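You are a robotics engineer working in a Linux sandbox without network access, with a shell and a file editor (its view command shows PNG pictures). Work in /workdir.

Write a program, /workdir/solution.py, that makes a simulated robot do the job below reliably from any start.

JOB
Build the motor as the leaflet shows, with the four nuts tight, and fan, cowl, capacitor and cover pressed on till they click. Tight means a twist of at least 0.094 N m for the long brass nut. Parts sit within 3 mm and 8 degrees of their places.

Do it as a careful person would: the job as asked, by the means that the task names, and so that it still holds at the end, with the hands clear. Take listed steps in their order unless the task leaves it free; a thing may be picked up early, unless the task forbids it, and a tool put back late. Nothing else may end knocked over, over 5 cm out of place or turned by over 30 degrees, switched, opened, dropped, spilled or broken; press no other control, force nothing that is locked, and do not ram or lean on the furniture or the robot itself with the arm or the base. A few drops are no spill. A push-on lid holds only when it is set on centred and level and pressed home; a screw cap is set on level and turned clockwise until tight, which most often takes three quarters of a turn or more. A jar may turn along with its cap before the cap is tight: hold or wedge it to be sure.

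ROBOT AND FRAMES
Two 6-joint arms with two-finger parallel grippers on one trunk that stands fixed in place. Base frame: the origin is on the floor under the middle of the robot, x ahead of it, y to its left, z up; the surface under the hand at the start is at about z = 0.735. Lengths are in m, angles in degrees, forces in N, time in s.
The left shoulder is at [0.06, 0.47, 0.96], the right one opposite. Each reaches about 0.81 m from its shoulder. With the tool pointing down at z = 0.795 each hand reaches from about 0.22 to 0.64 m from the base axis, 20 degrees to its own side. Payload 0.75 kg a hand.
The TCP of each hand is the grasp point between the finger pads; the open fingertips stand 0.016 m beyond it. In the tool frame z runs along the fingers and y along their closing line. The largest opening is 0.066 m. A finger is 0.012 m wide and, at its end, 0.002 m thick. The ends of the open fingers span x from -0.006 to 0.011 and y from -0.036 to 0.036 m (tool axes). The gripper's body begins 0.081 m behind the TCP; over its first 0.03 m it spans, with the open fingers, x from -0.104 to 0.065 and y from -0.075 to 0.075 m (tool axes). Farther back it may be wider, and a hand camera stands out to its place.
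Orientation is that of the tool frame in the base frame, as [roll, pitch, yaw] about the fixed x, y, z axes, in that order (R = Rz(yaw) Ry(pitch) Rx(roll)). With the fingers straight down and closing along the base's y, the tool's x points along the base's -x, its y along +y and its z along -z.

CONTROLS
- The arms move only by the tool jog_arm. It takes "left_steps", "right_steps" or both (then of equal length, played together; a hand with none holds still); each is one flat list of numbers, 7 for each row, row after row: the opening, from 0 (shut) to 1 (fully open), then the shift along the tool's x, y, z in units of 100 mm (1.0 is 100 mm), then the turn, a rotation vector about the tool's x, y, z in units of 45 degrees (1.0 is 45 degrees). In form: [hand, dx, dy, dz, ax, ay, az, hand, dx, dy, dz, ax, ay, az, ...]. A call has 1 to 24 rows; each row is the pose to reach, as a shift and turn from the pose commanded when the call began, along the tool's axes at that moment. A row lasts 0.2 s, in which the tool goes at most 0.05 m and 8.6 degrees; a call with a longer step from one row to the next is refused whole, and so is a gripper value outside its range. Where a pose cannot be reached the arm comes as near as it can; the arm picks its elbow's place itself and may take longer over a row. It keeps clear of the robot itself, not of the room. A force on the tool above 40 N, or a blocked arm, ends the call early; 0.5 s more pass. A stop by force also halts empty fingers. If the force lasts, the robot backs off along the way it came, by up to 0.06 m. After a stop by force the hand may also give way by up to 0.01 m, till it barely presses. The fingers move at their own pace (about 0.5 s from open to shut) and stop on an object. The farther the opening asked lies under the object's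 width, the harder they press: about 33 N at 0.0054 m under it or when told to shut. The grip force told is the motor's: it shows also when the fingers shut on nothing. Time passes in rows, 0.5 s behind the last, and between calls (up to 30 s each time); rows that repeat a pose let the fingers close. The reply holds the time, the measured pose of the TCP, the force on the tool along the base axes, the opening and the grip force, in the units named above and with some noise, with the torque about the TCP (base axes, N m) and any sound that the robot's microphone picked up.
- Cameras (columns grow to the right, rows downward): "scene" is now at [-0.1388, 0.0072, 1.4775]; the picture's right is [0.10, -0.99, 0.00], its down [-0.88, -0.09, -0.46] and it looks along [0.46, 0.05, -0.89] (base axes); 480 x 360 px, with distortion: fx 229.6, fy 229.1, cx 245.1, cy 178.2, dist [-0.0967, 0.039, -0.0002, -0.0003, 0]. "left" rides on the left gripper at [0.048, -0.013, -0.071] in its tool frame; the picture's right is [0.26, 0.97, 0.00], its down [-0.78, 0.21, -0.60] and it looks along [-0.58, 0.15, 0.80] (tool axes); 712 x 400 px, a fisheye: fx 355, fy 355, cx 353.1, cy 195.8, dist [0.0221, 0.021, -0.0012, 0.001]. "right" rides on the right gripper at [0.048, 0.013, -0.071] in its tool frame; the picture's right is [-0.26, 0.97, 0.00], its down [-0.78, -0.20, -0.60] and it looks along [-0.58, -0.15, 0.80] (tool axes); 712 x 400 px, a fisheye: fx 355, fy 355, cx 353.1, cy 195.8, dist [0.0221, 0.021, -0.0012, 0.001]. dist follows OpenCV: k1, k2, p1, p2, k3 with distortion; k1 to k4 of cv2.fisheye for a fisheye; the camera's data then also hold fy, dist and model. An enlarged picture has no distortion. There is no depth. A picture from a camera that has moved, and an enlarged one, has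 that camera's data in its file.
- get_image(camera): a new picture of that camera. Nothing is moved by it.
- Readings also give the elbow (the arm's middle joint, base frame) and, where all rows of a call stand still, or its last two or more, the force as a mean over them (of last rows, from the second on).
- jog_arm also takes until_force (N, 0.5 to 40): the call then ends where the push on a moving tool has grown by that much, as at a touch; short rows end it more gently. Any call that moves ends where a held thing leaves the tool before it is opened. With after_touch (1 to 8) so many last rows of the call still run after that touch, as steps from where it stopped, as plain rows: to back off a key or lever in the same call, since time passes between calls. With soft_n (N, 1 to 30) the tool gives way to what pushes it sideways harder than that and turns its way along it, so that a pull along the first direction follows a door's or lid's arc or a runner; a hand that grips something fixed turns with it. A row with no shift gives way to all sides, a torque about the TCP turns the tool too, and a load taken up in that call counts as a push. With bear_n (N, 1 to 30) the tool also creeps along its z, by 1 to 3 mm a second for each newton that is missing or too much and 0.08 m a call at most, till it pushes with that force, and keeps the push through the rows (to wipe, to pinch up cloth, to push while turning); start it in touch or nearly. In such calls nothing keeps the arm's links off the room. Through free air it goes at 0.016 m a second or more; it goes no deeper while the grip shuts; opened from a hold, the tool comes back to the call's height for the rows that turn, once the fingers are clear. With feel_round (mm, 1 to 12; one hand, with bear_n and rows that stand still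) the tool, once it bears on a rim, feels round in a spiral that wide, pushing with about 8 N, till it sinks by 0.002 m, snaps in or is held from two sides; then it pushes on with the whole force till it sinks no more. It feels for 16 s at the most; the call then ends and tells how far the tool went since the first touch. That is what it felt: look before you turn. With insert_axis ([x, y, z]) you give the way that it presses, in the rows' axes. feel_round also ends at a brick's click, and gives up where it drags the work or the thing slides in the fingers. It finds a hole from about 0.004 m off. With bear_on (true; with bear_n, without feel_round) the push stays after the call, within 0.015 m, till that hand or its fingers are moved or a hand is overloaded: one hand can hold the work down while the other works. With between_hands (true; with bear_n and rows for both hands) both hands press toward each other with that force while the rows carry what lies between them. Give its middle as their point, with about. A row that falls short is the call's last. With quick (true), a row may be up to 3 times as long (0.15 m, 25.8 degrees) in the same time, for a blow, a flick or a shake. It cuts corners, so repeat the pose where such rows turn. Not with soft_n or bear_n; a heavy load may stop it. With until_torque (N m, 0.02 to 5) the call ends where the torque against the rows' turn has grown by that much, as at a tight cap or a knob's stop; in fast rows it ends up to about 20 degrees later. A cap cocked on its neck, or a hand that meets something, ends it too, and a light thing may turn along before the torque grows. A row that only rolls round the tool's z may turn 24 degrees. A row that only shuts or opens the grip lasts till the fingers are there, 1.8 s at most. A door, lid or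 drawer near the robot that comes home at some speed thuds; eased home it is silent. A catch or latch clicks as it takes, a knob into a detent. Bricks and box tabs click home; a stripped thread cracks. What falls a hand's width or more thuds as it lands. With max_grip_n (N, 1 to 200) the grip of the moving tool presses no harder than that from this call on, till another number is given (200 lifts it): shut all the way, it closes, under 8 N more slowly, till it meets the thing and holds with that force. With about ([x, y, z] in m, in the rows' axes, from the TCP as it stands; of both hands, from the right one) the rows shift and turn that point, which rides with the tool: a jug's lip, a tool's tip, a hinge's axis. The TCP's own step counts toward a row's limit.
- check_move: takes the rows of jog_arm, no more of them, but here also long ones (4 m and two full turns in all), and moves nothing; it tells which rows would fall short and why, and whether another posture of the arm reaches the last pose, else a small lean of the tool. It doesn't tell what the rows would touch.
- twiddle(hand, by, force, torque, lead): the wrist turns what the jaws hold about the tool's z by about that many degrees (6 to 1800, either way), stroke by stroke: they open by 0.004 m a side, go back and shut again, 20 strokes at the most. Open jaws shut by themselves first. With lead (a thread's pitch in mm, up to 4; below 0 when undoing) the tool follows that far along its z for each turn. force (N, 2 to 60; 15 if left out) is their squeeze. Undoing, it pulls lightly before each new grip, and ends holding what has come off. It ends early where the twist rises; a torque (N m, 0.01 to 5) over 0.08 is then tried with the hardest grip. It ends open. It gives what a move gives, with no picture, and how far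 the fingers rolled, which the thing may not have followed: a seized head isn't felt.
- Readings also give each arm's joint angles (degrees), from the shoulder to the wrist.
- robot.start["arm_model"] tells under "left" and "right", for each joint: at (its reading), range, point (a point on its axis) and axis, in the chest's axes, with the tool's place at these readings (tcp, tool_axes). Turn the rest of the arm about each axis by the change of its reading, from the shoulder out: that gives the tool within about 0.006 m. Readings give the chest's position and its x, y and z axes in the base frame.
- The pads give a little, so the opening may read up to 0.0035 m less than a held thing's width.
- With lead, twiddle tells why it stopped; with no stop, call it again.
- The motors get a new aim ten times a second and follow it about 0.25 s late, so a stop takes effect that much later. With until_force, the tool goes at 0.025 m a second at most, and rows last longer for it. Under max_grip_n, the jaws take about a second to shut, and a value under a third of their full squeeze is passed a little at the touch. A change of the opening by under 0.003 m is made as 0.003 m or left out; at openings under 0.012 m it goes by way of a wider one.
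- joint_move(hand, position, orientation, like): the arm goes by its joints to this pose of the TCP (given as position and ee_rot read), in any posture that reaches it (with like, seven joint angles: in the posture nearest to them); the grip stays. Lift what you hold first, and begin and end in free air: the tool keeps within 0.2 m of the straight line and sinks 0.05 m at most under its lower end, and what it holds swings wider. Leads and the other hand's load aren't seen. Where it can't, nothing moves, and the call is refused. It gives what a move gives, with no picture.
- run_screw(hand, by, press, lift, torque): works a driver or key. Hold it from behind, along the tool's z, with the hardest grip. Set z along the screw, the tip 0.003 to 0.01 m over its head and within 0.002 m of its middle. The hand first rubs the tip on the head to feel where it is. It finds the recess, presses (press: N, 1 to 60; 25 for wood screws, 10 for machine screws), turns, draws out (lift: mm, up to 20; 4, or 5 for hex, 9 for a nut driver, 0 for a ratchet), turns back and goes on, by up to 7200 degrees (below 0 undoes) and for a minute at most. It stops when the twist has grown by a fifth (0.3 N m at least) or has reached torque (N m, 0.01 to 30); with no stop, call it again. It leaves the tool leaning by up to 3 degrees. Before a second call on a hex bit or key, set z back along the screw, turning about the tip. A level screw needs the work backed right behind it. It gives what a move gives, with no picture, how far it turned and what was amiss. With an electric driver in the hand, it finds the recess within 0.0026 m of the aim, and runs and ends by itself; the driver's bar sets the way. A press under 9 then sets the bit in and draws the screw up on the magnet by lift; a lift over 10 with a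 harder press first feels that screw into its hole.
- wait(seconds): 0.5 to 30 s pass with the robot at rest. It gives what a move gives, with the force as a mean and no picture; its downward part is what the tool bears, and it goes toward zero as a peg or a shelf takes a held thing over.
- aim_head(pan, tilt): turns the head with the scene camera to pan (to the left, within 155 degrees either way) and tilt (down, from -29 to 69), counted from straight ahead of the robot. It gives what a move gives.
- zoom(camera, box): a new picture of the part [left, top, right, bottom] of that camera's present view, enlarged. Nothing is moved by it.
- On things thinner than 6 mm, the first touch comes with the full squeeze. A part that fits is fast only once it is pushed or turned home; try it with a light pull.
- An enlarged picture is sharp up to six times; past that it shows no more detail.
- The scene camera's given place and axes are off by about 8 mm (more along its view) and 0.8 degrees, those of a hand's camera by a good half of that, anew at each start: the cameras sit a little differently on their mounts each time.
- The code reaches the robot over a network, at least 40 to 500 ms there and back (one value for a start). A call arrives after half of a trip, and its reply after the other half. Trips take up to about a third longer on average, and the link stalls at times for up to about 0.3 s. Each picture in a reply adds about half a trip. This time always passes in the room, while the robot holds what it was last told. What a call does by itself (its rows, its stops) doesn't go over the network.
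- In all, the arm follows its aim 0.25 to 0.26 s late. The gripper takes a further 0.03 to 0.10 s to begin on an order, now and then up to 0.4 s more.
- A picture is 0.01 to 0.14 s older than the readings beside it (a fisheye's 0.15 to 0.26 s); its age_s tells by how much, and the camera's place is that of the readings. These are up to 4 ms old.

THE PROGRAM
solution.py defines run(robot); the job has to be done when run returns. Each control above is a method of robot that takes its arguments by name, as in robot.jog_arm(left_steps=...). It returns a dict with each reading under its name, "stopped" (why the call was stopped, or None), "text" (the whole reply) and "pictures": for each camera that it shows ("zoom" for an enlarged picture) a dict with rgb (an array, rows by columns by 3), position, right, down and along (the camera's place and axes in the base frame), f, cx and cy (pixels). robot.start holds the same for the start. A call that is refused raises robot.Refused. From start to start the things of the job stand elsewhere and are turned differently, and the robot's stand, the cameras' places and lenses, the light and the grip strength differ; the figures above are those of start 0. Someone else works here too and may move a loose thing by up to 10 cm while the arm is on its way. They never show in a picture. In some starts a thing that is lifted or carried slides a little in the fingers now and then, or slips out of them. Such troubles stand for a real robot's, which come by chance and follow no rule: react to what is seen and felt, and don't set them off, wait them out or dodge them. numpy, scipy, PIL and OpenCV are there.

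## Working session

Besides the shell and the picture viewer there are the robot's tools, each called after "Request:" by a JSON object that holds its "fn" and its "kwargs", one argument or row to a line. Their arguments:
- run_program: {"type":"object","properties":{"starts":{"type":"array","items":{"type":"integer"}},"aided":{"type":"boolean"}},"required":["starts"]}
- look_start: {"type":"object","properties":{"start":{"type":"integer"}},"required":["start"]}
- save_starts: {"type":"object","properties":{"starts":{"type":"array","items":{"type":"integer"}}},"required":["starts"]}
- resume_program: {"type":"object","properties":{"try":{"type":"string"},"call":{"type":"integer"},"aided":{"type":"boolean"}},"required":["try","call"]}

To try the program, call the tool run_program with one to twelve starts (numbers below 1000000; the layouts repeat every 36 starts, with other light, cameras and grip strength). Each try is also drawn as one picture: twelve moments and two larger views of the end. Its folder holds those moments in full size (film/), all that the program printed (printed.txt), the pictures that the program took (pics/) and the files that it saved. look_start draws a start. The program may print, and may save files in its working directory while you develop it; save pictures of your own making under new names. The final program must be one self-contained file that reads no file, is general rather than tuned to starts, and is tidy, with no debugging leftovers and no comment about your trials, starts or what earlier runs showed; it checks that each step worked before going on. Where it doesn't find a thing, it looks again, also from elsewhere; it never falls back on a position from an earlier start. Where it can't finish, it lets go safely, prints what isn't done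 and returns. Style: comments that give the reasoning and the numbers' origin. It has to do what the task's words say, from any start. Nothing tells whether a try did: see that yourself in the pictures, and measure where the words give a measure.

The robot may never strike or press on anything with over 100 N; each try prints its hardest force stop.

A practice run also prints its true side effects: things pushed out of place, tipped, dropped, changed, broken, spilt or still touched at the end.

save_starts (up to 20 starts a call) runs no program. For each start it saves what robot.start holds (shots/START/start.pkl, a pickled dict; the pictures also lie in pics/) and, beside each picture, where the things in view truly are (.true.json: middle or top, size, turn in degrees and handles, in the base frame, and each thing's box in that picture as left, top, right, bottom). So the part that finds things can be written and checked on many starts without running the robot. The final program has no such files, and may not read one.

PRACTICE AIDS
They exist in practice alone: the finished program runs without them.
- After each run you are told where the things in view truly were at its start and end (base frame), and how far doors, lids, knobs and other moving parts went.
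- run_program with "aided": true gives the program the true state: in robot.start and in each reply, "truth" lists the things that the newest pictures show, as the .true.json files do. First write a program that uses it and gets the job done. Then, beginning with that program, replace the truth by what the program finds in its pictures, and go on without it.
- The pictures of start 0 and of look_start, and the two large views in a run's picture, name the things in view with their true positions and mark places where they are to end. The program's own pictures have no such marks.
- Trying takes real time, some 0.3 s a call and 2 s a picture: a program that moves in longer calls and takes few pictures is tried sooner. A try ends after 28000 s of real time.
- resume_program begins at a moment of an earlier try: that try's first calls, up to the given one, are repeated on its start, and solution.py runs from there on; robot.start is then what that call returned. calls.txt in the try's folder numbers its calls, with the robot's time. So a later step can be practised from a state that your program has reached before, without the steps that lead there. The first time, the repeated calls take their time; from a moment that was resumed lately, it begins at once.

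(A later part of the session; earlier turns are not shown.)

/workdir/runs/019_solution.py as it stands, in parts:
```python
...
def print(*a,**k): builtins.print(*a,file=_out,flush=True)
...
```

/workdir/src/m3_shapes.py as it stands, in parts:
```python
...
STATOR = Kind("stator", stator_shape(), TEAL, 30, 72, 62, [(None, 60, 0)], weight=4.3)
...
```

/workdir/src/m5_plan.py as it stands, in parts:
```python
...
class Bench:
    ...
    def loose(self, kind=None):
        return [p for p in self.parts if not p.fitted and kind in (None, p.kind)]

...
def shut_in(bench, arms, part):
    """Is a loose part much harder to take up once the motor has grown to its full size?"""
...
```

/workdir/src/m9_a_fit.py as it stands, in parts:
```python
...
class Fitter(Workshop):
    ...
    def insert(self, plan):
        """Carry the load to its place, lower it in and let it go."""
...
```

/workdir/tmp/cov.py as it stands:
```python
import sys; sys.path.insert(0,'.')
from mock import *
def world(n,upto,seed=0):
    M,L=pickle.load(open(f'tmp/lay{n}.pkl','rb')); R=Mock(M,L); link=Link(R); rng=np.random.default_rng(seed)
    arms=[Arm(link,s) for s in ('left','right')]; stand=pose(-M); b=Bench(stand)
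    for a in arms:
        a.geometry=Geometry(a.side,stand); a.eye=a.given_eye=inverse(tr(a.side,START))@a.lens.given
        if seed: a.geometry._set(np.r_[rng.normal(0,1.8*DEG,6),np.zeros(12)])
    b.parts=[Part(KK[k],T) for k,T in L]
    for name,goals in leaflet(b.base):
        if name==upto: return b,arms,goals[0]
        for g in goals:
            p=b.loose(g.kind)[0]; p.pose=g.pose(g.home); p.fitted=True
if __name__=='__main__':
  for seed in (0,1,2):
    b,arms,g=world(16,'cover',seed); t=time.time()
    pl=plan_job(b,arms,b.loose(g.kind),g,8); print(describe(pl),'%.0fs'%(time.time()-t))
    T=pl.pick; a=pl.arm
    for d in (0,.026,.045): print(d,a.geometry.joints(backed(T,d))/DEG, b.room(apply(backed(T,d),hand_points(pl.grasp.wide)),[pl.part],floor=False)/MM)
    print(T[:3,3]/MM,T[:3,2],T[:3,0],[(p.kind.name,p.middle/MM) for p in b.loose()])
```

```bash
cd /workdir && cat src/m9_a_fit.py
```

```text
# ---------------------------------------------------------------- taking parts up and putting them in

HOVER = 28 * MM  # how far above its work a hand waits and looks


class Fitter(Workshop):
    """Takes parts up and puts them in. A hand's `plan` tells how it holds its load and where that is to go."""

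    def inspect(self, arm, part, T=None):
        """Look at a part; if there is room and a clear sight, from just where the tool will go in to take it at T."""
        before, vain = None if T is None else backed(T, LOOK_FROM), self.looked_from.pop(part.kind, None)
        # From so near, a lying rotor would not be all in the picture.
        handy = (T is not None and vain is None and not (part.kind is ROTOR and lies(part.pose))
                 and self.bench.room(apply(before, hand_points(arm.JAWS))) > 8 * MM
                 and hidden_share(self.bench, part, (before @ arm.eye)[:3, 3]) < 0.25)
        q = arm.posture(before) if handy else viewpoint(self.bench, arm, part, beside=vain)
        if q is None:
            raise Trouble(f"the {arm.side} hand cannot look at the {part.kind.name}")
        self.look_from(arm, q)
        self.locate(arm, part)

    def grip(self, plan, T, way):
        """Close the hand on a part, with the tool at T, coming from the direction `way`."""
        arm, part, grasp = plan.arm, plan.part, plan.grasp
        before = shifted(T, 0.9 * MM * way)  # while the jaws shut, the hand creeps on by about a millimetre
        arm.close_in(before, grasp.pad, way, 1.1 * MM, depth_counts=1)
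        short = (apply(arm.tool, grasp.pad) - apply(before, grasp.pad)) @ way
        if short > 0.8 * MM:  # the jaws would slide off a low part's edge
            arm.run_along(before, way, (0, -min(short / MM, 1.5)))
        if 0 < grasp.height < 1 * MM:  # for a thin ring on the tray, the fingertips have to be right down
            arm.bear(grasp.pad, 2)
        arm.set_jaws(0, max_grip_n=part.kind.squeeze)
        print("   grip", d6(difference(inverse(T) @ arm.tool, np.eye(4))), "width %.1f force %.1f" % (arm.width / MM, arm.reading("finger_force")))  # DEV
        if not grasp.least - 4 * MM < arm.width < grasp.width + 4 * MM:  # the pads give by up to 3.5 mm
            raise Trouble(f"the fingers missed the {part.kind.name}")
        slip = inverse(arm.tool) @ T
        slip[1, 3] -= apply(slip, grasp.pad)[1]  # the jaws centre it between them
        arm.load, arm.plan, arm.held, arm.gripped = part, plan, slip @ inverse(grasp.tool), arm.width

    def take(self, plan):
        """Grip a loose part and lift it out."""
        arm, grasp = plan.arm, plan.grasp
        T = plan.pick
        way = UP if plan.from_above else -T[:3, 2]
        self.park(self.other(arm))
        self.shape_hand(arm, grasp.wide)
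        off = np.linalg.norm(apply(arm.tool, grasp.pad) - apply(T, grasp.pad) - 40 * MM * way)
        if off > 15 * MM or arm.tool[:3, 1] @ T[:3, 1] < 0.98:  # the hand has looked from elsewhere
            self.move(arm, arm.posture(shifted(T, 30 * MM * way)))
        self.bench.failed.append((arm, T))
        self.grip(plan, T, way)
        self.bench.failed.pop()
        T, swings = arm.tool, swings_up(plan.part, plan.part.pose, plan.goal)
        if plan.drag.any():
            arm.glide(shifted(T, 12 * MM * UP), 6 * MM)
            arm.glide(shifted(T, plan.drag + 15 * MM * UP), 10 * MM)
        if swings:
            self.dangle(plan)
        else:
            arm.glide(shifted(T, plan.drag + 30 * MM * UP), 6 * MM, hold=1)

    def dangle(self, plan):
        """Stand up a rotor that was taken lying: in a light grip, it swings about the line between the pads."""
        arm, start = plan.arm, plan.arm.tool @ plan.arm.held
        placing = plan_hanging(self.bench, arm, plan.part, start, plan.goal) or plan_hanging(
            self.bench, arm, plan.part, plan.part.pose, plan.goal)
        end, pad = hung(arm, start, placing.grasp), plan.grasp.pad
        # It is raised, turned to face the arm in a firm grip, and left to hang while the hand takes its lean.
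        facing = tool_axes(azimuth(arm, end[:3, 3]), np.pi - tilt_of(arm.tool))
        for R, squeeze in ((arm.tool[:3, :3], 7), (facing, ROTOR.squeeze), (end[:3, :3], 7)):
            T = pose(apply(end, placing.grasp.pad) - R @ pad, R)
            arm.set_jaws(0, max_grip_n=squeeze)
            arm.glide(T, 6 * MM, hold=3) if squeeze < 10 else arm.swing(arm.posture(T))
            self.link.robot.note("dangle", plan=None); getattr(self, "peek", lambda *a: 0)(arm)  # DEV
        arm.set_jaws(0, max_grip_n=ROTOR.squeeze)
        plan.grasp, plan.R = placing.grasp, placing.R
        arm.held = shifted(inverse(plan.grasp.tool), pad - plan.grasp.pad)

    def topple(self, part):
        """Push over a flat part that has landed on its edge."""
        arm, T, way = plan_toppling(self.bench, self.arms, part)
        kind = part.kind
        self.bench.failed.append((arm, T))  # should it still stand afterwards, it is pushed in another way
        self.park(self.other(arm))
        self.shape_hand(arm, 0)
        self.move(arm, arm.posture(shifted(T, 30 * MM * UP)))
        arm.close_in(T, FINGERTIP, within=2 * MM, depth_counts=1)
        arm.run_along(T, way, np.linspace(0, 16 + (kind.height / 2 + 0.8 * kind.radius) / MM, 10))
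        arm.glide(shifted(arm.tool, 40 * MM * UP), 8 * MM)
        at = part.middle + (kind.radius + kind.height / 2) * way
        part.pose = set_down(kind, np.eye(3), at, floor_under(at, 0))

    def sight_load(self, plan, at_motor=True):
        """Measure how the load sits in the fingers; returns how far that is from what was thought."""
        arm, part, kind = plan.arm, plan.part, plan.part.kind
        expected = part.pose = arm.tool @ arm.held
        views, doubt = self.views_of(part, self.eyes if at_motor else [arm], at_motor), spread(1.5, 1.5, 2, 2)
        slid = [seek(view, kind.shape, [expected], 7 * MM, 0.6 * MM, level=False)[0] for view in views]
        T, agree = self.measure(part, views, doubt, [expected] + slid)
        if agree < 0.6:  # it may have swung about the line between the pads
            pad = arm.tool @ pose(plan.grasp.pad)
            swung = [pad @ pose(R=rot_y(a * DEG)) @ inverse(pad) @ expected for a in range(-45, 46, 5)]
            slid = [seek(view, kind.shape, swung, 10 * MM, 0.6 * MM, level=False)[0] for view in views]
            T, agree = self.measure(part, views, doubt, [T] + slid)
        if agree > 0.35:
            part.pose, arm.held = T, inverse(arm.tool) @ T
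        plan.grasp = copy.copy(plan.grasp)
        plan.grasp.tool = inverse(arm.held)
        return departure(kind, part.pose, expected)

    def plan_load(self, arm, goal, afresh=False):
        """Where to take the load, as it truly sits in the fingers: on as planned if possible, else to a free spot."""
        old, part = arm.plan, arm.load
        moved = self.sight_load(old, at_motor=False)

        def plan_to(target):
            return plan_placing(self.bench, arm, part, old.grasp, target)

        plan = Plan(np.inf) if afresh else plan_to(old.goal) or (old if moved < 3 * MM else Plan(np.inf))
        for onward in (goal if goal and goal.kind is part.kind else None, None):
            plan = plan or plan_via_spot(self.bench, self.arms, part, onward, plan_to)
        arm.plan = plan or plan_putting_down(self.bench, arm, old.grasp)
        return arm.plan

    def fetch(self, goal, afresh):
        """Get a part for a goal into a hand in such a way that it can be put there; returns the plan for that.

        With `afresh`, a part that is already held is set down and taken anew.
        """
        seen, good_enough = [], 8
        for _ in range(18):
            for arm in self.arms:
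                if arm.load:
                    self.bench.daring = 0.0
                    plan = self.plan_load(arm, goal, afresh)
                    print("  carry", describe(plan))  # DEV
                    if plan.goal is goal:
                        return plan
                    self.set_aside(plan)
                    seen, good_enough = [], good_enough + 4
            parts, afresh = self.bench.loose(goal.kind), False
            on_edge = [part for part in parts if part.kind.flat and lies(part.pose)]
            if on_edge:
                self.inspect(self.by_reach(on_edge[0].middle)[0], on_edge[0])
                if lies(on_edge[0].pose):
                    self.topple(on_edge[0])
                    self.inspect(self.by_reach(on_edge[0].middle)[0], on_edge[0])
                seen = []
                continue
            plan = (plan_job(self.bench, self.arms, [part for part, _ in seen[-1:] if part in parts], goal, good_enough)
                    or plan_job(self.bench, self.arms, parts, goal, good_enough))
            if plan: print("  plan t=%.0f" % self.link.readings["time_s"], describe(plan))  # DEV
            unseen = [part for part in parts if all(part is not other for other, _ in seen)]
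            if (plan.part, plan.arm) in seen:
                self.take(plan)
            elif plan:
                self.inspect(plan.arm, plan.part, None if plan.from_above else plan.pick)
                seen.append((plan.part, plan.arm))
            elif unseen:  # that there is no grasp may be due to a badly known pose
                seen.append((unseen[0], self.by_reach(unseen[0].middle)[0]))
                self.inspect(*seen[-1][::-1])
            elif parts and self.bench.daring < 5 * MM:
                self.bench.daring += 3 * MM
            else:
                break
        raise Trouble(f"no {goal.kind.name} is to be {'had' if self.bench.loose(goal.kind) else 'seen'}")

    def make_room(self):
        """While the motor is low, move the parts that it would later keep the hands from to free spots."""
        for arm in self.arms:
            if arm.load:
                self.set_aside(self.plan_load(arm, None))
        for part in self.bench.loose():
            # The hand's rail and housing reach up to 0.15 m from its fingertips.
            if part.kind is not STATOR and np.linalg.norm(part.middle) < 0.19 and shut_in(self.bench, self.arms, part):
                self.inspect(plan_part(self.bench, self.arms, part, None, 12).arm, part)
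                plan = plan_part(self.bench, self.arms, part, None, 12)
                if plan:
                    print("  early t=%.0f" % self.link.readings["time_s"], describe(plan))  # DEV
                    self.take(plan)
                    self.set_aside(self.plan_load(plan.arm, None))

    def height(self, plan):
        """The height of the part's foot, going by the hand."""
        return (apply(plan.arm.tool, plan.grasp.pad) - apply(plan.tool(0), plan.grasp.pad))[2]

    def sink(self, plan, T, floor, course=None):
        """Go straight down from T, where a fine approach has ended, till the part's foot is at the height `floor`;
        returns whether it got there. It ends early where the hand is held up, or the foot veers from above `course`."""
        arm = plan.arm
        top = now = self.height(plan)
        gone, free, plan.trail = 0.0, arm.borne, []
        while now - floor > 0.6 * MM:
            # The arm gives about 1 mm for 1.7 N, so 6 mm at a time cannot build up much force unnoticed.
            step = np.clip(now - floor + 0.5 * MM, 2 * MM, 6 * MM)
            arm.run_along(T, -UP, np.linspace(gone, gone + step, 4) / MM)
            gone, before, now = gone + step, now, self.height(plan)
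            print("    sink", apply(inverse(self.bench.base) @ arm.tool @ inverse(plan.grasp.tool), np.zeros(3)) / MM, "short %.1f" % ((gone - top + now) / MM), arm.reading("contact_force"))  # DEV
            plan.trail.append((arm.tool @ inverse(plan.grasp.tool))[:3, 3])
            veers = course is not None and np.linalg.norm((plan.trail[-1] - course)[:2]) > 1.4 * MM
            if veers and now - floor > 0.6 * MM:
                return False
            free = min(free, arm.borne)
            if before - now > 0.6 * step:
                top = now + gone
            elif gone - (top - now) > (3 if arm.borne > free + 4 else 6.5) * MM:
                return False
        return True

    def let_go(self, plan):
        """Open the jaws just enough, and rise."""
        arm = plan.arm
        arm.load = None
        arm.set_jaws(plan.grasp.loose)
        self.link.call("wait", seconds=0.5)
        arm.glide(shifted(arm.tool, 25 * MM * UP), 6 * MM, hold=1)

    def set_aside(self, plan):
        """Set the load down on a free spot."""
        arm, spot = plan.arm, plan.goal
        self.park(self.other(arm))
        self.move(arm, arm.posture(plan.tool(spot.clear)))
        self.sight_load(plan, at_motor=False)
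        T = plan.tool(spot.release + 4 * MM)
        arm.close_in(T, plan.grasp.pad, within=3 * MM)
        self.sink(plan, T, -2 * MM)
        arm.bear(plan.grasp.pad, 0)
        plan.part.pose = spot.rest(plan.R)
        self.let_go(plan)

    def bring(self, plan, z, sweep=0.0):
        """Take the hand to a little above where it has its part at the height z, and the other hand to watch."""
        arm, part, goal = plan.arm, plan.part, plan.goal
        above = plan.tool(max(goal.clear, z + HOVER))
        q = arm.posture(above)
        if self.meets_other(arm, q) or self.meets_other(arm, arm.posture(plan.tool(z, sweep))):
            self.park(self.other(arm))
        self.move(arm, q)
        self.track_motor(arm)
        if goal.clear > z + HOVER + 8 * MM:
            arm.glide(plan.tool(z + HOVER), 8 * MM)
        if arm.load:
            part.pose = goal.pose(z, plan.R)
        self.watch(arm, part, [plan.tool(z), plan.tool(z, sweep), plan.tool(goal.home, sweep / 2), above])

    def lean_of(self, goal):
        """How far the top of the part at a goal stands beside its place."""
        if goal is None or self.gap(goal) is None:
            return np.zeros(3)
        return (apply(goal.part.pose, goal.kind.height * UP) - goal.pose(0)[:3, 3]) * [1, 1, 0]

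    def ease_in(self, plan, T):
        """Go down from T with a thin ring, which gives way in the fingers so easily that only the cameras can tell
        whether it enters; returns whether it has."""
        part, goal, gone = plan.part, plan.goal, 0.0
        for _ in range(3):
            step = self.height(plan) - goal.release
            plan.arm.run_along(T, -UP, np.linspace(gone, gone + step, 4) / MM)
            gone, slid = gone + step, self.sight_load(plan)
            # A tilted washer still falls down its rod, but a tilted bearing jams in its seat.
            if (np.linalg.norm((part.pose - goal.pose(0))[:2, 3]) > 1.5 * MM
                    or part.kind is BEARING and tilt_of(part.pose) > 5 * DEG):
                return False
            if part.pose[2, 3] < goal.caught or slid > 1.2 * MM:
                break
        return part.pose[2, 3] < goal.caught

    def lower(self, plan):
        """Lower the load into its place, as far as it goes without force."""
        arm, part, goal = plan.arm, plan.part, plan.goal
        nudges = itertools.cycle(np.array([(0, 0, 0), (1, 0, 0), (-1, 0, 0), (0, 1, 0), (0, -1, 0)]) * MM)
        attitude, slid = plan.tool(0)[:3, :3], self.sight_load(plan)
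        aim, nudge, lead = self.lean_of(goal.onto), np.zeros(3), np.zeros(3)
        for attempt in range(9):
            if slid > 4 * MM or np.linalg.norm(rot_vector(plan.tool(0)[:3, :3] @ attitude.T)) > 6 * DEG:
                raise Trouble(f"the {part.kind.name} has shifted in the fingers")
            T = shifted(plan.tool(max(goal.entry + 2.5 * MM, goal.release)), aim + nudge + lead)
            arm.close_in(T, arm.held[:3, 3])
            slid, target = self.sight_load(plan), goal.pose(0)[:3, 3] + aim + nudge
            if np.linalg.norm((part.pose[:3, 3] - target - lead)[:2]) > goal.within + 0.15 * attempt * MM:
                continue
            if goal.gently:
                if self.ease_in(plan, T):
                    return
            else:
                # A part that can jam askew has to go down freely, unless that has failed again and again.
                wary = goal.jams < 90 * DEG and attempt < 6
                down = self.sink(plan, T, goal.release, target if wary else None)
                if goal.clicks and not down and goal.caught < self.height(plan) < goal.entry - 4 * MM:
                    arm.bear(plan.grasp.pad, 9)  # a push fit that is well inside only rubs
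                if down or self.height(plan) < goal.caught and not wary:
                    if goal.release == goal.home or not down:
                        arm.bear(plan.grasp.pad, 0)
                    return
                # Where the joints' friction has led the foot astray on the first step down, it will do so again.
                # If it is held up for no such reason, the aim is tried a little to each side.
                veer = (plan.trail[0] - target) * [1, 1, 0]
                if np.linalg.norm(veer) > 1.3 * MM:
                    lead = np.clip(lead - 0.7 * veer, -2.5 * MM, 2.5 * MM)
                else:
                    nudge = next(nudges)
            arm.glide(shifted(T, (HOVER - 2.5 * MM) * UP), 6 * MM)
            slid, aim = self.sight_load(plan), self.lean_of(goal.onto)
        raise Trouble(f"the {part.kind.name} does not go in")

    def insert(self, plan):
        """Carry the load to its place, lower it in and let it go."""
        part, goal = plan.part, plan.goal
        self.bring(plan, goal.entry)
        self.link.clicked = self.link.thudded = False
        try:
            self.lower(plan)
        except Trouble as trouble:
            if plan.arm.load:
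                raise
            self.link.report(trouble)  # right over its place, so it may well have fallen in
        part.pose = goal.pose(np.clip(self.height(plan), goal.home, max(goal.entry, goal.release)), plan.R)
        goal.part, goal.plan, part.fitted = part, plan, True
        self.let_go(plan)

    def gap(self, goal):
        """How far the part that has been let go at a goal stands above its place; None if it is not seen there."""
        part, kind, before = goal.part, goal.kind, goal.part.pose
        if not self.eyes:
            self.gather_round(part)
        R, top = rot_z(yaw_of(inverse(goal.site) @ before)), max(before[2, 3], goal.home) + 3 * MM
        guesses = [goal.pose(z, R @ rot_z(spin))
                   for z in np.linspace(goal.home, top, 2 + int((top - goal.home) / (2.5 * MM)))
                   for spin in (turns(kind, 2.5 * MM) if kind in (NUT, FAN) else [0])]
        part.pose = goal.pose((before[2, 3] + goal.home) / 2)
        views = self.views_of(part, self.eyes)
        part.pose = goal.pose(before[2, 3] if kind is NUT else goal.home)
        T, agree = self.measure(part, views, spread(0.6, 2, 3, 8), guesses)
        if kind is FAN and agree < 0.55:  # its short bore lets it hang askew on the shaft's tip
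            guesses = [goal.site @ pose((goal.release + z * MM) * UP, tipped(tilt * DEG, toward * DEG) @ rot_z(spin))
                       for z in (-1, 2) for tilt in range(10, 43, 8) for toward in range(0, 360, 30)
                       for spin in turns(kind, 4 * MM)]
            T, agree = self.measure(part, views, spread(2, 3, 6, 10), [T] + likeliest(views, kind.shape, guesses))
        # The shield's bare lug looks half like a washer.
        there = (agree > (0.6 if kind is WASHER else 0.48) and np.linalg.norm((T - goal.pose(0))[:2, 3]) < 3.5 * MM
                 and T[2, 3] > goal.home - 1.5 * MM)
        part.pose = T if there else before
        return T[2, 3] - goal.home + kind.radius * max(0, tilt_of(T) - 2 * DEG) if there else None

    def reach_for(self, goal, grasp_at, sweep=0.0):
        """Bring an empty hand to above the part that stands at a goal; returns the plan."""
        z = max(goal.part.pose[2, 3], goal.home)
        for heights in ([z, goal.home], [z]):
            plans = [plan_touch(self.bench, [arm], goal, grasp_at, heights, sweep) for arm in self.arms]
            plan = min(plans, key=lambda plan: plan.cost - 0.5 * (plan.arm in self.eyes[:1]))
            if plan:
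                print("  touch t=%.0f" % self.link.readings["time_s"], describe(plan))  # DEV
                self.shape_hand(plan.arm, plan.grasp.loose)
                self.bring(plan, z, sweep)
                return plan
        raise Trouble(f"no hand can get at the {goal.kind.name} on the motor")

    def tamp(self, goal, width, most):
        """Press on a part's top with the fingertips, harder and harder, up to `most` newtons or a click."""
        askew, rise = (inverse(goal.site) @ goal.part.pose)[:2, 2], goal.kind.radius * np.sin(tilt_of(goal.part.pose))
        if tilt_of(goal.part.pose) > goal.jams:  # it is only levelled, by a press on its high side
            goal, width, most = copy.copy(goal), 0, 10 if goal.clicks else most
            goal.at = goal.at - 0.55 * goal.kind.radius * unit(askew)
        plan = self.reach_for(goal, lambda lean: Tamp(goal.kind, lean, width))
        arm, pad, force = plan.arm, plan.grasp.pad, 6.0
        T = plan.tool(max(goal.part.pose[2, 3], goal.home) + rise + 3.5 * MM)
        arm.close_in(T, pad, within=0.9 * MM)
        self.sink(plan, T, goal.home - 1 * MM)
        for _ in range(9):
            arm.bear(pad, force)
            print("    press %.0f" % force, (apply(arm.tool, pad) - apply(plan.tool(goal.home), pad)) / MM, arm.reading("contact_force"))  # DEV
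            aside = np.linalg.norm((apply(arm.tool, pad) - apply(T, pad))[:2])
            astray = self.height(plan) < goal.home - 3 * MM or aside > 5 * MM
            if self.link.clicked or astray or arm.borne > most - 1.5:
                break
            force = min(force + np.clip(most - arm.borne, 2, 6), most + 5)
        arm.bear(pad, 0)
        arm.glide(shifted(arm.tool, 25 * MM * UP), 6 * MM, hold=1)
        self.shape_hand(arm, max(width, 30 * MM))

    def strayed(self, kind):
        """Has the part of this kind that was just fitted left its place? Then one more has to lie on the bench."""
        known, self.bench.spare = self.bench.loose(kind), kind
        try:
            self.survey()
        finally:
            self.bench.spare = None
        for part in self.bench.loose(kind):
            if self.bench.missing(kind) < 0 and part not in known:
                try:
                    self.inspect(self.by_reach(part.middle)[0], part)
                except Trouble:
                    self.bench.parts.remove(part)
        return self.bench.missing(kind) < 0

    def seat(self, goal):
        """See to it that the part which has been let go at a goal is home."""
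        # Push fits go home under 24 N at most, and the force reading is off by some newtons; the others only slide.
        presses = list(zip(itertools.cycle(goal.tamps), (31, 35, 35, 35, 35) if goal.clicks else (12, 20)))
        while not (goal.clicks and self.link.clicked):
            gap, fell, self.link.thudded = self.gap(goal), self.link.thudded, False
            # Thin rings are hard to make out in their places, and come to no harm by a press; other parts may topple.
            doubtful = fell or gap is None and not (presses and goal.kind.height < 9 * MM)
            if fell and gap is None or doubtful and self.strayed(goal.kind):
                self.bench.parts.remove(goal.part)
                goal.part = None
                raise Trouble(f"the {goal.kind.name} has not stayed in its place")
            if doubtful:  # the search has taken the hands away, so this look is from elsewhere
                gap = self.gap(goal)
            if not goal.clicks and gap is not None and gap < goal.slack:
                break
            if presses:
                width, force = presses.pop(0)
                self.tamp(goal, width * MM, force)
            elif goal.clicks or (gap or 0) > 2.6 * MM:
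                goal.stuck = True
                raise Trouble(f"the {goal.kind.name} is stuck short of its place")
            else:
                break
        for done in filter(None, (goal, goal.onto)):
            z = done.part.pose[2, 3] if done.kind is NUT else done.home
            R = done.plan.R if done.fold else rot_z(yaw_of(inverse(done.site) @ done.part.pose))
            done.part.pose = done.pose(z, R)

    def extract(self, goal):
        """Take a stuck part out again, the way that it went in."""
        plan, part = goal.plan, goal.part
        arm, z, goal.stuck = plan.arm, part.pose[2, 3], False
        self.shape_hand(arm, plan.grasp.loose)
        self.bring(plan, z)
        self.grip(plan, plan.tool(z), UP)
        arm.load, free = None, arm.borne
        arm.glide(shifted(arm.tool, 6 * MM * UP), 2 * MM)
        if free - arm.borne > part.kind.weight + 8:
            arm.bear(plan.grasp.pad, 0)
            raise Trouble(f"the {goal.kind.name} does not come out with a light pull")
        arm.load, goal.part, part.fitted = part, None, False
        arm.glide(plan.tool(goal.entry + HOVER), 4 * MM)

    def free_hands(self):
        """Open the jaws that hold no load, and draw both hands out of the work."""
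        self.bench.daring = 0.0
        for arm in self.arms:
            if not arm.load and arm.opening == 0:
                arm.set_jaws(arm.width + 6 * MM)
                self.link.call("wait", seconds=0.5)
            self.withdraw(arm, self.bulk(arm))

    def persist(self, work):
        """Do a piece of work; after a mishap get the hands clear, look at the bench and try again."""
        for attempt in range(8):
            try:
                if attempt:
                    self.free_hands()
                    if not any(arm.load for arm in self.arms):
                        self.survey()
                return work(attempt)
            except MISHAPS as mishap:
                self.link.report(mishap)
                last = mishap
        raise last

    def put_in(self, goal, attempt):
        """Get a part home at a goal, from whatever state an earlier attempt has left."""
        if goal.stuck:
            self.extract(goal)
        if goal.part is None:
            self.insert(self.fetch(goal, afresh=attempt % 3 == 2 and goal.kind is not ROTOR))  # which cannot stand
        self.seat(goal)

    def stand_down(self):
        """Set down what is held, and draw both hands back."""
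        self.free_hands()
        for arm in self.arms:
            if arm.load:
                self.set_aside(self.plan_load(arm, None, afresh=True))
        self.park_both()
```

```bash
cd /workdir && cat src/m9_b_job.py src/m8_look.py
```

```text
# ---------------------------------------------------------------- the nuts

FLAT = 60 * DEG
LEAD = 1 * MM / 6  # what a nut sinks for each flat: the M6 thread has a pitch of 1 mm


class Mechanic(Fitter):
    """Also runs the nuts down, a flat at a time: over the motor a hand has to lean, so its wrist cannot spin them."""

    def stroke(self, plan, z, shift, steps):
        """Grip the nut anew at the height z and turn it on while the hand goes by `shift`; returns whether it resisted.

        A nut that resists wedges the jaws apart. For that its corners need the grip force (about 33 N) times a flat's
        length (7.45 mm): some 0.25 N m, well over the 0.094 N m that are asked for. The turn is made in several
        `steps`, so that it stops there: once past the corners, the jaws would twist the nut back.
        """
        arm = plan.arm
        path = [arm.posture(shifted(plan.tool(z, share * FLAT), plan.trim * UP + shift * min(1, 3 * share)))
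                for share in np.linspace(0, 1, 9)]
        back = arm.aims_for(path[:plan.turned][::-1] or path[:1], path[plan.turned])
        aims = [arm.aim] + back + back[-1:] * 2
        arm.drive(aims, [plan.grasp.loose / arm.JAWS] * (len(aims) - 1) + [0], max_grip_n=NUT.squeeze)
        narrowest, plan.turned, too_high = arm.width, 0, self.height(plan) - z
        plan.trim = np.clip(plan.trim - 0.6 * too_high, -9 * MM, 9 * MM)  # an arm sags more or less than reckoned
        if not 10 * MM < narrowest < 16 * MM:
            if too_high > 4 * MM and plan.trim > -9 * MM:  # the jaws have shut above the nut; the next stroke is lower
                return False
            raise Trouble("the fingers missed the nut")
        widths = [narrowest]  # DEV
        for aims in np.array_split(arm.aims_for(path[1:], path[0]), steps):
            arm.drive(aims)
            plan.turned += len(aims)
            widths.append(arm.width)  # DEV
            if arm.width > narrowest + 0.45 * MM:
                break
            narrowest = min(narrowest, arm.width)
        print("    stroke z %.1f" % (z / MM),  np.array(widths) / MM, (apply(arm.tool, plan.grasp.pad) - apply(plan.tool(z), plan.grasp.pad)) / MM, arm.reading("contact_force"), "trim %.1f" % (plan.trim / MM))  # DEV
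        return arm.width > narrowest + 0.45 * MM

    def nut_height(self, goal, expected):
        """The height of a nut's foot as the cameras see it, or else as expected."""
        goal.part.pose = goal.pose(expected, rot_z(yaw_of(inverse(goal.site) @ goal.part.pose)))
        return expected if self.gap(goal) is None else goal.part.pose[2, 3]

    def run_down(self, goal, snug=False):
        """Turn a nut till it is tight, or if only `snug` till it is nearly down; returns how many strokes that took."""
        def wrench(lean):
            grasp = Grasp(NUT, 0, lean, 12.9 * MM, 0, NUT.grip)
            grasp.loose = grasp.width + 8 * MM  # the corners pass with 3 mm to spare on each side
            return grasp

        plan = self.reach_for(goal, wrench, FLAT)
        z, strokes, stalled = self.nut_height(goal, goal.part.pose[2, 3]), 0, 0
        plan.arm.close_in(plan.tool(z), plan.grasp.pad, within=0.8 * MM)
        tight, plan.trim = False, plan.arm.offset[2]
        while not tight and not (snug and z < goal.home + 0.75 * MM):
            near = z < goal.home + 1.1 * MM and not snug
            count = 8 if near else int(np.clip(round((z - goal.home - (0.6 if snug else 0.9) * MM) / LEAD), 1, 12))
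            # The arm's friction makes each stroke nudge the motor the same way, so the hand leans against its drift.
            start, drift = z, self.bench.base[:3, 3]
            pull = -unit(drift) * np.clip(0.6 * (np.linalg.norm(drift) - 1.5 * MM), 0, 2 * MM)
            for _ in range(count):
                # Till the thread has caught, the hand bears on it with a few newtons.
                starting = z > goal.home + 4 * MM and (stalled or strokes < 4)
                shift = -2 * MM * UP if starting else pull - LEAD * UP
                tight = self.stroke(plan, z, shift, 4 if near or stalled else 1)
                strokes, z = strokes + 1, max(z - LEAD, goal.home)
                if tight:
                    break
            self.track_motor(plan.arm)
            seen = self.nut_height(goal, z)
            stalled = stalled + 1 if near or seen > z + 0.6 * (start - z) + 0.3 * MM else 0
            z = seen if stalled else (z + seen) / 2
            goal.part.pose[2, 3] = z
            if z > goal.home + 2.6 * MM and (stalled > 1 or stalled and tight):
                goal.stuck = True
                raise Trouble("a nut does not run down its rod")
            tight &= z < goal.home + 2.6 * MM
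            if stalled > 3 and not tight:
                raise Trouble("a nut does not get tight")
        self.let_go(plan)
        return strokes

    def screw_on(self, goal, attempt, snug=False):
        """Set a nut on its rod, unless it is there, and run it down; returns how many strokes that took."""
        if goal.stuck or goal.part is None or attempt:
            self.put_in(goal, attempt)
        return self.run_down(goal, snug)

    def fit_nuts(self, goals):
        """Fit the four nuts, crosswise.

        A nut that is tightened alone tips the end shield over the stator's rim. So the first one waits just above its
        washer till the opposite one is tight. Then all are gone over, till four in a row no longer turn.
        """
        first, opposite, *others = goals
        self.persist(lambda attempt: self.screw_on(first, attempt, snug=True))
        firm = 0
        for goal in [opposite, first, *others] * 4:
            strokes = self.persist(lambda attempt: self.screw_on(goal, attempt))
            print("nut done in", strokes, "strokes t=%.0f" % self.link.readings["time_s"])  # DEV
            firm = firm + 1 if strokes <= 1 else 1
            if firm == 4:
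                break


# ---------------------------------------------------------------- the job

def leaflet(site):
    """The leaflet's steps after the base, each as its name and its goals.

    The heights add up from the base's and the parts' sizes. The shaft's tip stands at 144 mm and the rods' at 132 mm,
    so a part is clear of them at 172 or 160 mm; before the rotor is in, 147 mm will do.
    """
    rods = [rectangle(ROD, ROD, 0)[k][:2] for k in (0, 2, 1, 3)]
    rotor = Goal(site, ROTOR, (0, 0), 147, 59, 17.3, 17.3, caught=45, slack=2.5, tamps=[0])
    return [
        ("wave spring", [Goal(site, SPRING, (0, 0), 147, 53, 56.5, 41.9, slack=3, tamps=[17])]),
        ("lower bearing", [Goal(site, BEARING, (0, 0), 147, 51.2, 48, 43.3, tamps=[15], gently=True, jams=4)]),
        ("stator", [Goal(site, STATOR, (0, 0), 147, 46.75, 41.65, 41.65, slack=2.2, tamps=[55])]),
        ("rotor", [rotor]),
        ("upper bearing", [Goal(site, BEARING, (0, 0), 172, 144, 103.3, 103.3, tamps=[15], onto=rotor)]),
        ("top end shield", [Goal(site, SHIELD, (0, 0), 165, 135, 103.6, 103.6, caught=124, fold=4, tamps=[30])]),
        # A held washer would catch in the thread, so it is let go as soon as the rod's tip is through it.
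        ("washers", [Goal(site, WASHER, rod, 160, 131.9, 129.8, 119.5, within=0.6, caught=131.2, slack=2, tamps=[8.5],
                          gently=True) for rod in rods]),
        ("nuts", [Goal(site, NUT, rod, 160, 131.9, 127.6, 121.65, slack=8, tamps=[0]) for rod in rods]),
        ("slinger ring", [Goal(site, SLINGER, (0, 0), 172, 143.5, 127.4, 127.4, slack=1.5, tamps=[12.5])]),
        ("fan", [Goal(site, FAN, (0, 0), 172, 143.5, 138, 133.2, caught=142, tamps=[0], clicks=True, jams=18)]),
        ("cowl", [Goal(site, COWL, (0, 0), 172, 147, 121, 119.65, tamps=[20, 55], clicks=True)]),
        ("cover", [Goal(site, COVER, BOX, 64, 34, 30, 27.6, caught=31.5, fold=2, tamps=[20], clicks=True)]),
        ("capacitor", [Goal(site, CAPACITOR, CUP, 58, 27.85, 13, 7.8, caught=18, tamps=[8], clicks=True)])]


def set_up(robot):
    """A mechanic who has found the motor base and measured the arms on it, or None."""
    for _ in range(3):
        try:
            return Mechanic(robot)
        except MISHAPS as mishap:
            print(mishap)
    return None


def run(robot):
    mechanic = set_up(robot)
    if mechanic is None:
        print("Nothing is done: the robot has not found its bearings at the bench.")
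        return
    steps = leaflet(mechanic.bench.base)
    try:
        mechanic.persist(lambda attempt: attempt or mechanic.survey())  # a further attempt begins with a survey anyway
        mechanic.persist(lambda attempt: attempt > 2 or mechanic.make_room())  # the job may well be done without
        while steps:
            name, goals = steps[0]
            if goals[0].kind is NUT:
                mechanic.fit_nuts(goals)
            else:
                for goal in goals:
                    mechanic.persist(lambda attempt: mechanic.put_in(goal, attempt))
            mechanic.link.report(f"{name} fitted")
            steps.pop(0)
    except MISHAPS as mishap:
        print(f"Not done: {', '.join(name for name, _ in steps)} ({mishap}).")
    try:
        mechanic.persist(lambda attempt: mechanic.stand_down())
    except MISHAPS as mishap:
        print(f"The hands are not clear: {mishap}.")
# ---------------------------------------------------------------- moving and looking about the bench

FINE = np.array([2, 1.5, 1, 0.7, 0.5, 0.4]) * MM  # how far edges are sought, round by round
WIDE = np.r_[4 * MM, 3 * MM, FINE]
AREA = Kind("patch of the bench", Shape().ring(30, 0).ring(60, 0).ring(90, 0), None, 140, 0, 0, [])


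def departure(kind, A, B):
    """How far apart a part's axis lies in two poses."""
    ends = np.outer([0, max(kind.height, kind.radius)], UP)
    return np.linalg.norm(apply(A, ends) - apply(B, ends), axis=1).max()


class Workshop:
    """Both arms and all cameras at the bench."""

    def __init__(self, robot):
        self.link = Link(robot)
        self.arms = [Arm(self.link, side) for side in ("left", "right")]
        for arm in self.arms:
            arm.jump(rest_joints(arm.side))
        self.head = Head(self.link)
        for arm in self.arms:
            calibrate(arm, self.head.stand)
        left, right = (arm.geometry.shoulder for arm in self.arms)
        R = rot_z(np.arctan2(right[0] - left[0], left[1] - right[1]))
        self.bench = Bench(pose((left + right - R @ (SHOULDER["left"] + SHOULDER["right"])) / 2, R))
        self.sought = []  # missing parts, where they were last seen
        self.doubted = set()  # kinds of part that were not where the head camera saw them
        self.looked_from = {}  # for patches of the bench and for kinds of part, the eye's place at the last vain look
        self.eyes = []  # the arms whose cameras have the work in view

    def other(self, arm):
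        return self.arms[1] if arm is self.arms[0] else self.arms[0]

    def by_reach(self, point):
        return sorted(self.arms, key=lambda arm: np.linalg.norm(arm.geometry.shoulder - point))

    @staticmethod
    def bulk(arm):
        """Points on a hand and its load, in the tool frame."""
        return np.vstack([hand_points(arm.width)] + ([apply(arm.held, arm.load.kind.hull)] if arm.load else []))

    def withdraw(self, arm, points):
        """Draw a hand out of a tight spot, slowly and straight: upward, or else along its fingers."""
        start, options = arm.tool, []

        def room(shift):
            return self.bench.room(apply(shifted(start, shift), points), [arm.load])

        if room(0) > 7 * MM:
            return
        for way in (UP, unit(UP - start[:3, 2]), -start[:3, 2]):
            rooms = [room(10 * MM * way)]
            while rooms[-1] < 12 * MM and len(rooms) < 15:
                rooms.append(room(10 * MM * (len(rooms) + 1) * way))
            options.append((min(rooms), 10 * MM * len(rooms) * way))
            if min(rooms) > min(room(0), 2 * MM) - 1 * MM:
                break
        arm.glide(shifted(start, max(options, key=lambda option: option[0])[1]), 8 * MM)

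    def shape_hand(self, arm, width):
        """Open or shut an empty hand, once there is room for that."""
        if abs(arm.opening * arm.JAWS - width) > 1 * MM:
            self.withdraw(arm, np.vstack([hand_points(w) for w in np.linspace(arm.width, width, 4)]))
            arm.set_jaws(width)

    def move(self, arm, q):
        """Take an arm to the joint angles q by a clear way."""
        self.eyes = [eye for eye in self.eyes if eye is not arm]
        self.withdraw(arm, self.bulk(arm))
        vias = route(self.bench, arm, q, self.bulk(arm), self.other(arm))
        for via in vias:
            arm.swing(via, hold=2 * (via is vias[-1]))
        if arm.load:
            arm.load.pose = arm.tool @ arm.held

    def park(self, arm):
        rest = rest_joints(arm.side)
        if np.abs(arm.q - rest).max() > 6 * DEG:
            self.move(arm, rest)
        if not arm.in_step:
            arm.jump(rest)
        if not arm.load:
            self.shape_hand(arm, arm.JAWS)

    def meets_other(self, arm, q):
        """Would the arm pass close by the other one on its way to the joint angles q?"""
        return not passes(arm, arm.q, q, arm_balls(self.other(arm)))

    def park_both(self):
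        for arm in sorted(self.arms, key=lambda arm: self.meets_other(arm, rest_joints(arm.side))):
            self.park(arm)

    def look_from(self, arm, q):
        self.park(self.other(arm))
        self.shape_hand(arm, arm.JAWS)
        self.move(arm, q)

    def view(self, arm, at, size):
        """An enlarged picture from a hand's camera, in which the other hand may hide things."""
        view, other = arm.look(at, size), self.other(arm)
        view.blockers.append((hand_solids(other.width), other.tool))
        return view

    def survey(self):
        """Find the loose parts anew: with the head camera, then whatever that misses with the hands' cameras."""
        bench = self.bench
        self.park_both()
        placed = [part for part in bench.parts if part.fitted or any(part is arm.load for arm in self.arms)]
        believed = [part for part in bench.parts if part not in placed] + self.sought
        nested = [Part(kind, pose(np.array(at) * MM)) for kind, at in NESTS]
        nested = [part for part in nested
                  if all(np.linalg.norm(part.middle - other.middle) > 8 * MM for other in believed)]
        bench.parts = list(placed)
        hints = Search(bench, self.head.views()).run(believed + nested, 0.45)
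        doubtful = [part for part in bench.parts if part not in placed and part.kind in self.doubted]
        bench.parts = [part for part in bench.parts if part not in doubtful]
        areas = [Part(AREA, pose(np.array([x, y, 0]) * MM)) for y in (330, 110, -110, -330) for x in (-100, 80)]
        lost = [part.middle for part in believed if bench.missing(part.kind) and part not in bench.parts]
        areas.sort(key=lambda area: min([np.linalg.norm(area.middle - middle) for middle in lost], default=0))
        targets = doubtful + hints + areas
        try:
            while targets and any(map(bench.missing, KIT)):
                bench.ceiling = max(kind.height for kind in KIT if bench.missing(kind))
                target = targets.pop(0)
                if target.kind is AREA:
                    targets[:0] = self.search_at(target)[:2]
                elif (bench.missing(target.kind)
                      and all(np.linalg.norm(target.middle - part.middle) > 8 * MM for part in bench.parts)):
                    self.search_at(target)
        finally:
            bench.ceiling = TABLE
            self.sought = [part for part in believed if bench.missing(part.kind) and part not in bench.parts]
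        print("survey: missing", [kind.name for kind in KIT if bench.missing(kind)], [(p.kind.name[:5], (p.pose[:3, 3] / MM).round().astype(int).tolist(), round(tilt_of(p.pose) / DEG)) for p in bench.loose()])  # DEV

    def search_at(self, target):
        """Look for missing parts about a target, from another side than the last time; returns the doubtful finds."""
        patch = (target.kind, *np.round(target.middle[:2] / 0.05))
        for arm in self.by_reach(target.middle):
            q = None if arm.load else viewpoint(self.bench, arm, target, beside=self.looked_from.get(patch))
            if q is not None:
                self.looked_from[patch] = (arm.geometry.tool(q) @ arm.eye)[:3, 3]
                try:
                    self.look_from(arm, q)
                except Trouble as trouble:
                    self.link.report(trouble)
                    continue
                view = self.view(arm, target.middle, max(0.14, 2 * target.kind.size + 0.06))
                self.link.robot.note("view", camera=view.camera, tool=view.tool, width=arm.width, kind=target.kind.name, T=target.pose)  # DEV
                print("  search", target.kind.name, target.middle / MM)  # DEV
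                return Search(self.bench, [view], close=True).run([] if target.kind is AREA else [target], 0.4)
        return []

    def locate(self, arm, part):
        """Measure a loose part's pose from close by."""
        kind, before = part.kind, part.pose
        view = self.view(arm, part.middle, 2 * kind.size + 0.05)
        view.blockers += self.bench.solids([part]) + [(TRAY_SHAPE, np.eye(4))]
        self.link.robot.note("view", camera=view.camera, tool=view.tool, width=arm.width, kind=kind.name, T=before)  # DEV

        def best_of(guesses, handicap):
            fitted = [refine(view, kind, T, WIDE[1:]) for T in slide(view, kind, guesses, 14 * MM, 0.7 * MM)[:4]]
            return max([(agree - handicap, T) for T, agree in fitted], key=lambda found: found[0], default=(0, before))

        guesses = [before @ pose(R=rot_z(a)) for a in ([0] if lies(before) else turns(kind, 2 * MM))]
        if kind is ROTOR and lies(before):  # its core sits only 3 mm off its middle, so its ends are easily mixed up
            guesses.append(before @ pose(120.5 * MM * UP, rot_x(np.pi)))
        # A part in good sight has over 0.7 of its edges where its model has them, and a wrong pose seldom 0.4.
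        found, pixel = [best_of(guesses, 0)], view.project(part.middle)
        if found[0][0] < 0.72:  # it may rest in another way than was thought, or be propped on something
            found += [best_of(resting_poses(kind, view, pixel, 14 * MM, lying), 0.08)
                      for lying in {False, not kind.flat}]
            T, agree = fit([(view, kind.shape)], found[0][1], doubt_for(kind, before, spread(4, 3, 8, 8)), WIDE)
            found.append((agree - 0.12, T))
        if kind.flat and max(agree for agree, _ in found) < 0.55:
            found.append(best_of(propped_poses(kind, view, pixel), 0.12))
        if kind.flat and max(agree for agree, _ in found) < 0.42:
            found.append(best_of(resting_poses(kind, view, pixel, 14 * MM, True), 0.12))
        agree, T = max(found, key=lambda option: option[0])
        if leans(T) and agree < 0.55:  # a tilt that is a little off can lay each edge on its neighbour
            rocked = [pose(T[:3, 3], tipped(tilt * DEG, toward * DEG) @ T[:3, :3]) for tilt in (2.5, 4)
                      for toward in range(0, 360, 45)]
            fitted = [refine(view, kind, X, FINE[2:]) for X in slide(view, kind, rocked, 3 * MM, 0.3 * MM)]
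            agree, T = max([(agree, T)] + [(share - 0.12, X) for X, share in fitted], key=lambda option: option[0])
        print("   locate", [round(a, 2) for a, _ in found], d6(difference(T, before)), "at", T[:3, 3] / MM, "tilt %.1f" % (tilt_of(T) / DEG))  # DEV
        self.link.robot.note("measure", cameras=[view.camera], kind=kind.name, T=T, agree=agree)  # DEV
        if agree < 0.42:
            self.doubted.add(kind)
            self.looked_from[kind] = view.camera[:3, 3]
            raise Trouble(f"the {kind.name} is not where it was")
        part.pose = T

    def find_motor(self, view, doubt, reaches, but=(), sought=0.0):
        """Where a view shows the motor against where it is thought to be, and the share of its edges that agree.

        With `sought`, it is first slid over the picture by up to so many metres.
        """
        hands, motor, X = view.blockers, self.bench.motor(but), np.eye(4)
        view.blockers = hands + [(part.kind.shape, part.pose)
                                 for part in self.bench.parts if not part.fitted or part in but]
        if sought:
            turned = [self.bench.base @ pose(R=rot_z(turn * DEG)) @ inverse(self.bench.base)
                      for turn in range(-12, 13, 3)]
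            X, _ = seek(view, motor, turned, sought, max(1.2 * MM, sought / 40))
        found = fit([(view, motor)], X, doubt, reaches) if len(view.outline(motor, X)[0]) > 60 else (X, 0.0)
        view.blockers = hands
        return found

    def track_motor(self, arm):
        """Follow the motor where it has crept to; shifts under 0.8 mm are as likely the arm's own error."""
        view, doubt = self.view(arm, apply(self.bench.base, 60 * MM * UP), 0.22), spread(3, 0.3, 0.1, 2)
        X, agree = self.find_motor(view, doubt, WIDE)
        if 0 < agree < 0.45:
            far, better = self.find_motor(view, doubt, WIDE, sought=25 * MM)
            print("   wide %.2f %.2f" % (agree, better), d6(difference(far, np.eye(4))))  # DEV
            if better > agree + 0.12:
                X, agree = far, better
        print("   track %.2f" % agree, d6(difference(X, np.eye(4))), "base", self.bench.base[:2, 3] / MM)  # DEV
        if agree > 0.42 and (np.linalg.norm(X[:2, 3]) > 0.8 * MM or abs(yaw_of(X)) > 0.5 * DEG):
            self.bench.shift_motor(pose(X[:3, 3] * [1, 1, 0], rot_z(yaw_of(X))))

    def watch(self, arm, part, poses):
        """Bring the free hand's camera to see a part from another side, clear of the arm at these tool poses."""
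        other = self.other(arm)
        busy = np.vstack([arm_balls(arm)] + [arm_balls(arm, arm.geometry.joints(T)) for T in poses])
        q = viewpoint(self.bench, other, part, [(hand_solids(arm.width), poses[0])], busy, (poses[0] @ arm.eye)[:3, 3])
        if q is None or self.meets_other(other, q):
            self.park(other)
        if q is not None and np.abs(q - other.q).max() > 4 * DEG:
            self.shape_hand(other, other.JAWS)
            self.move(other, q)
        self.eyes = [arm] if q is None else [arm, other]

    def gather_round(self, part):
        """Bring the cameras of both empty hands to a part on the motor."""
        for arm in self.by_reach(part.middle):
            q = viewpoint(self.bench, arm, part)
            if q is not None:
                self.look_from(arm, q)
                self.track_motor(arm)
                return self.watch(arm, part, [arm.tool])
        raise Trouble(f"no hand can look at the {part.kind.name}")

    def views_of(self, part, eyes, at_motor=True):
        """Enlarged pictures of a part. At the motor, each camera's pose is corrected by what it shows of that."""
        views = [self.view(eye, part.middle, 2 * max(part.kind.size + 12 * MM, 32 * MM)) for eye in eyes]
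        for view, eye in zip(views, eyes):
            self.link.robot.note("view", camera=view.camera, tool=view.tool, width=eye.width, kind=part.kind.name, T=part.pose)  # DEV
            if at_motor:
                X, agree = self.find_motor(view, spread(0.6, 0.6, 0.12, 0.12), FINE[1:], [part])
                crept, better = self.find_motor(view, spread(2.5, 0.6, 0.12, 1), WIDE, [part])
                print("    align %.2f %.2f" % (agree, better), (apply(X, part.middle) - part.middle) / MM, (apply(crept, part.middle) - part.middle) / MM)  # DEV
                if max(agree, better - 0.06) > 0.5:
                    view.camera = inverse(crept if better - 0.06 > agree else X) @ view.camera
            view.blockers += self.bench.solids([part])
        return views

    def measure(self, part, views, doubt, guesses):
        """The pose that fits views best, of those near the guesses, and the share of the part's edges that agree.

        Parallel edges can mimic each other, so the pose that was expected gets the benefit of a small doubt.
        """
        kind, items = part.kind, [(view, part.kind.shape) for view in views]
        fits = [fit(items, T, doubt_for(kind, T, doubt), FINE) for T in guesses]
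        T, agree = max(fits, key=lambda found: found[1] - min(0.06, 20 * departure(kind, found[0], part.pose)))
        print("   measure %.2f" % agree, d6(difference(T, part.pose)), "at", apply(inverse(self.bench.base), T[:3, 3]) / MM, "tilt %.1f" % (tilt_of(T) / DEG))  # DEV
        self.link.robot.note("measure", cameras=[v.camera for v in views], kind=kind.name, T=T, agree=agree)  # DEV
        return T, agree
```

```bash
cd /workdir && cat > tmp/shut.py <<'E'
import sys; sys.path.insert(0,'.'); sys.path.insert(0,'tmp')
from cov import *
import os
for n in map(int,sys.argv[1:]):
    if not os.path.exists(f'tmp/lay{n}.pkl'): continue
    b,arms,g=world(n,'wave spring',1) if True else None
    t=time.time(); out=[]
    for p in b.loose():
        if p.kind is not STATOR and np.linalg.norm(p.middle)<0.19:
            s=shut_in(b,arms,p); out.append(p.kind.name[:5]+('!!' if s else ''))
    print(n,'%.0fs'%(time.time()-t),' '.join(out),flush=True)
E
ls tmp/lay*.pkl | tr '\n' ' '; grep -n "def leaflet" -A28 src/m5_plan.py | head -50
```

```text
tmp/lay0.pkl tmp/lay1.pkl tmp/lay10.pkl tmp/lay11.pkl tmp/lay12.pkl tmp/lay13.pkl tmp/lay14.pkl tmp/lay15.pkl tmp/lay16.pkl tmp/lay17.pkl tmp/lay18.pkl tmp/lay19.pkl tmp/lay2.pkl tmp/lay3.pkl tmp/lay4.pkl tmp/lay5.pkl tmp/lay6.pkl tmp/lay7.pkl tmp/lay8.pkl tmp/lay9.pkl 
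```

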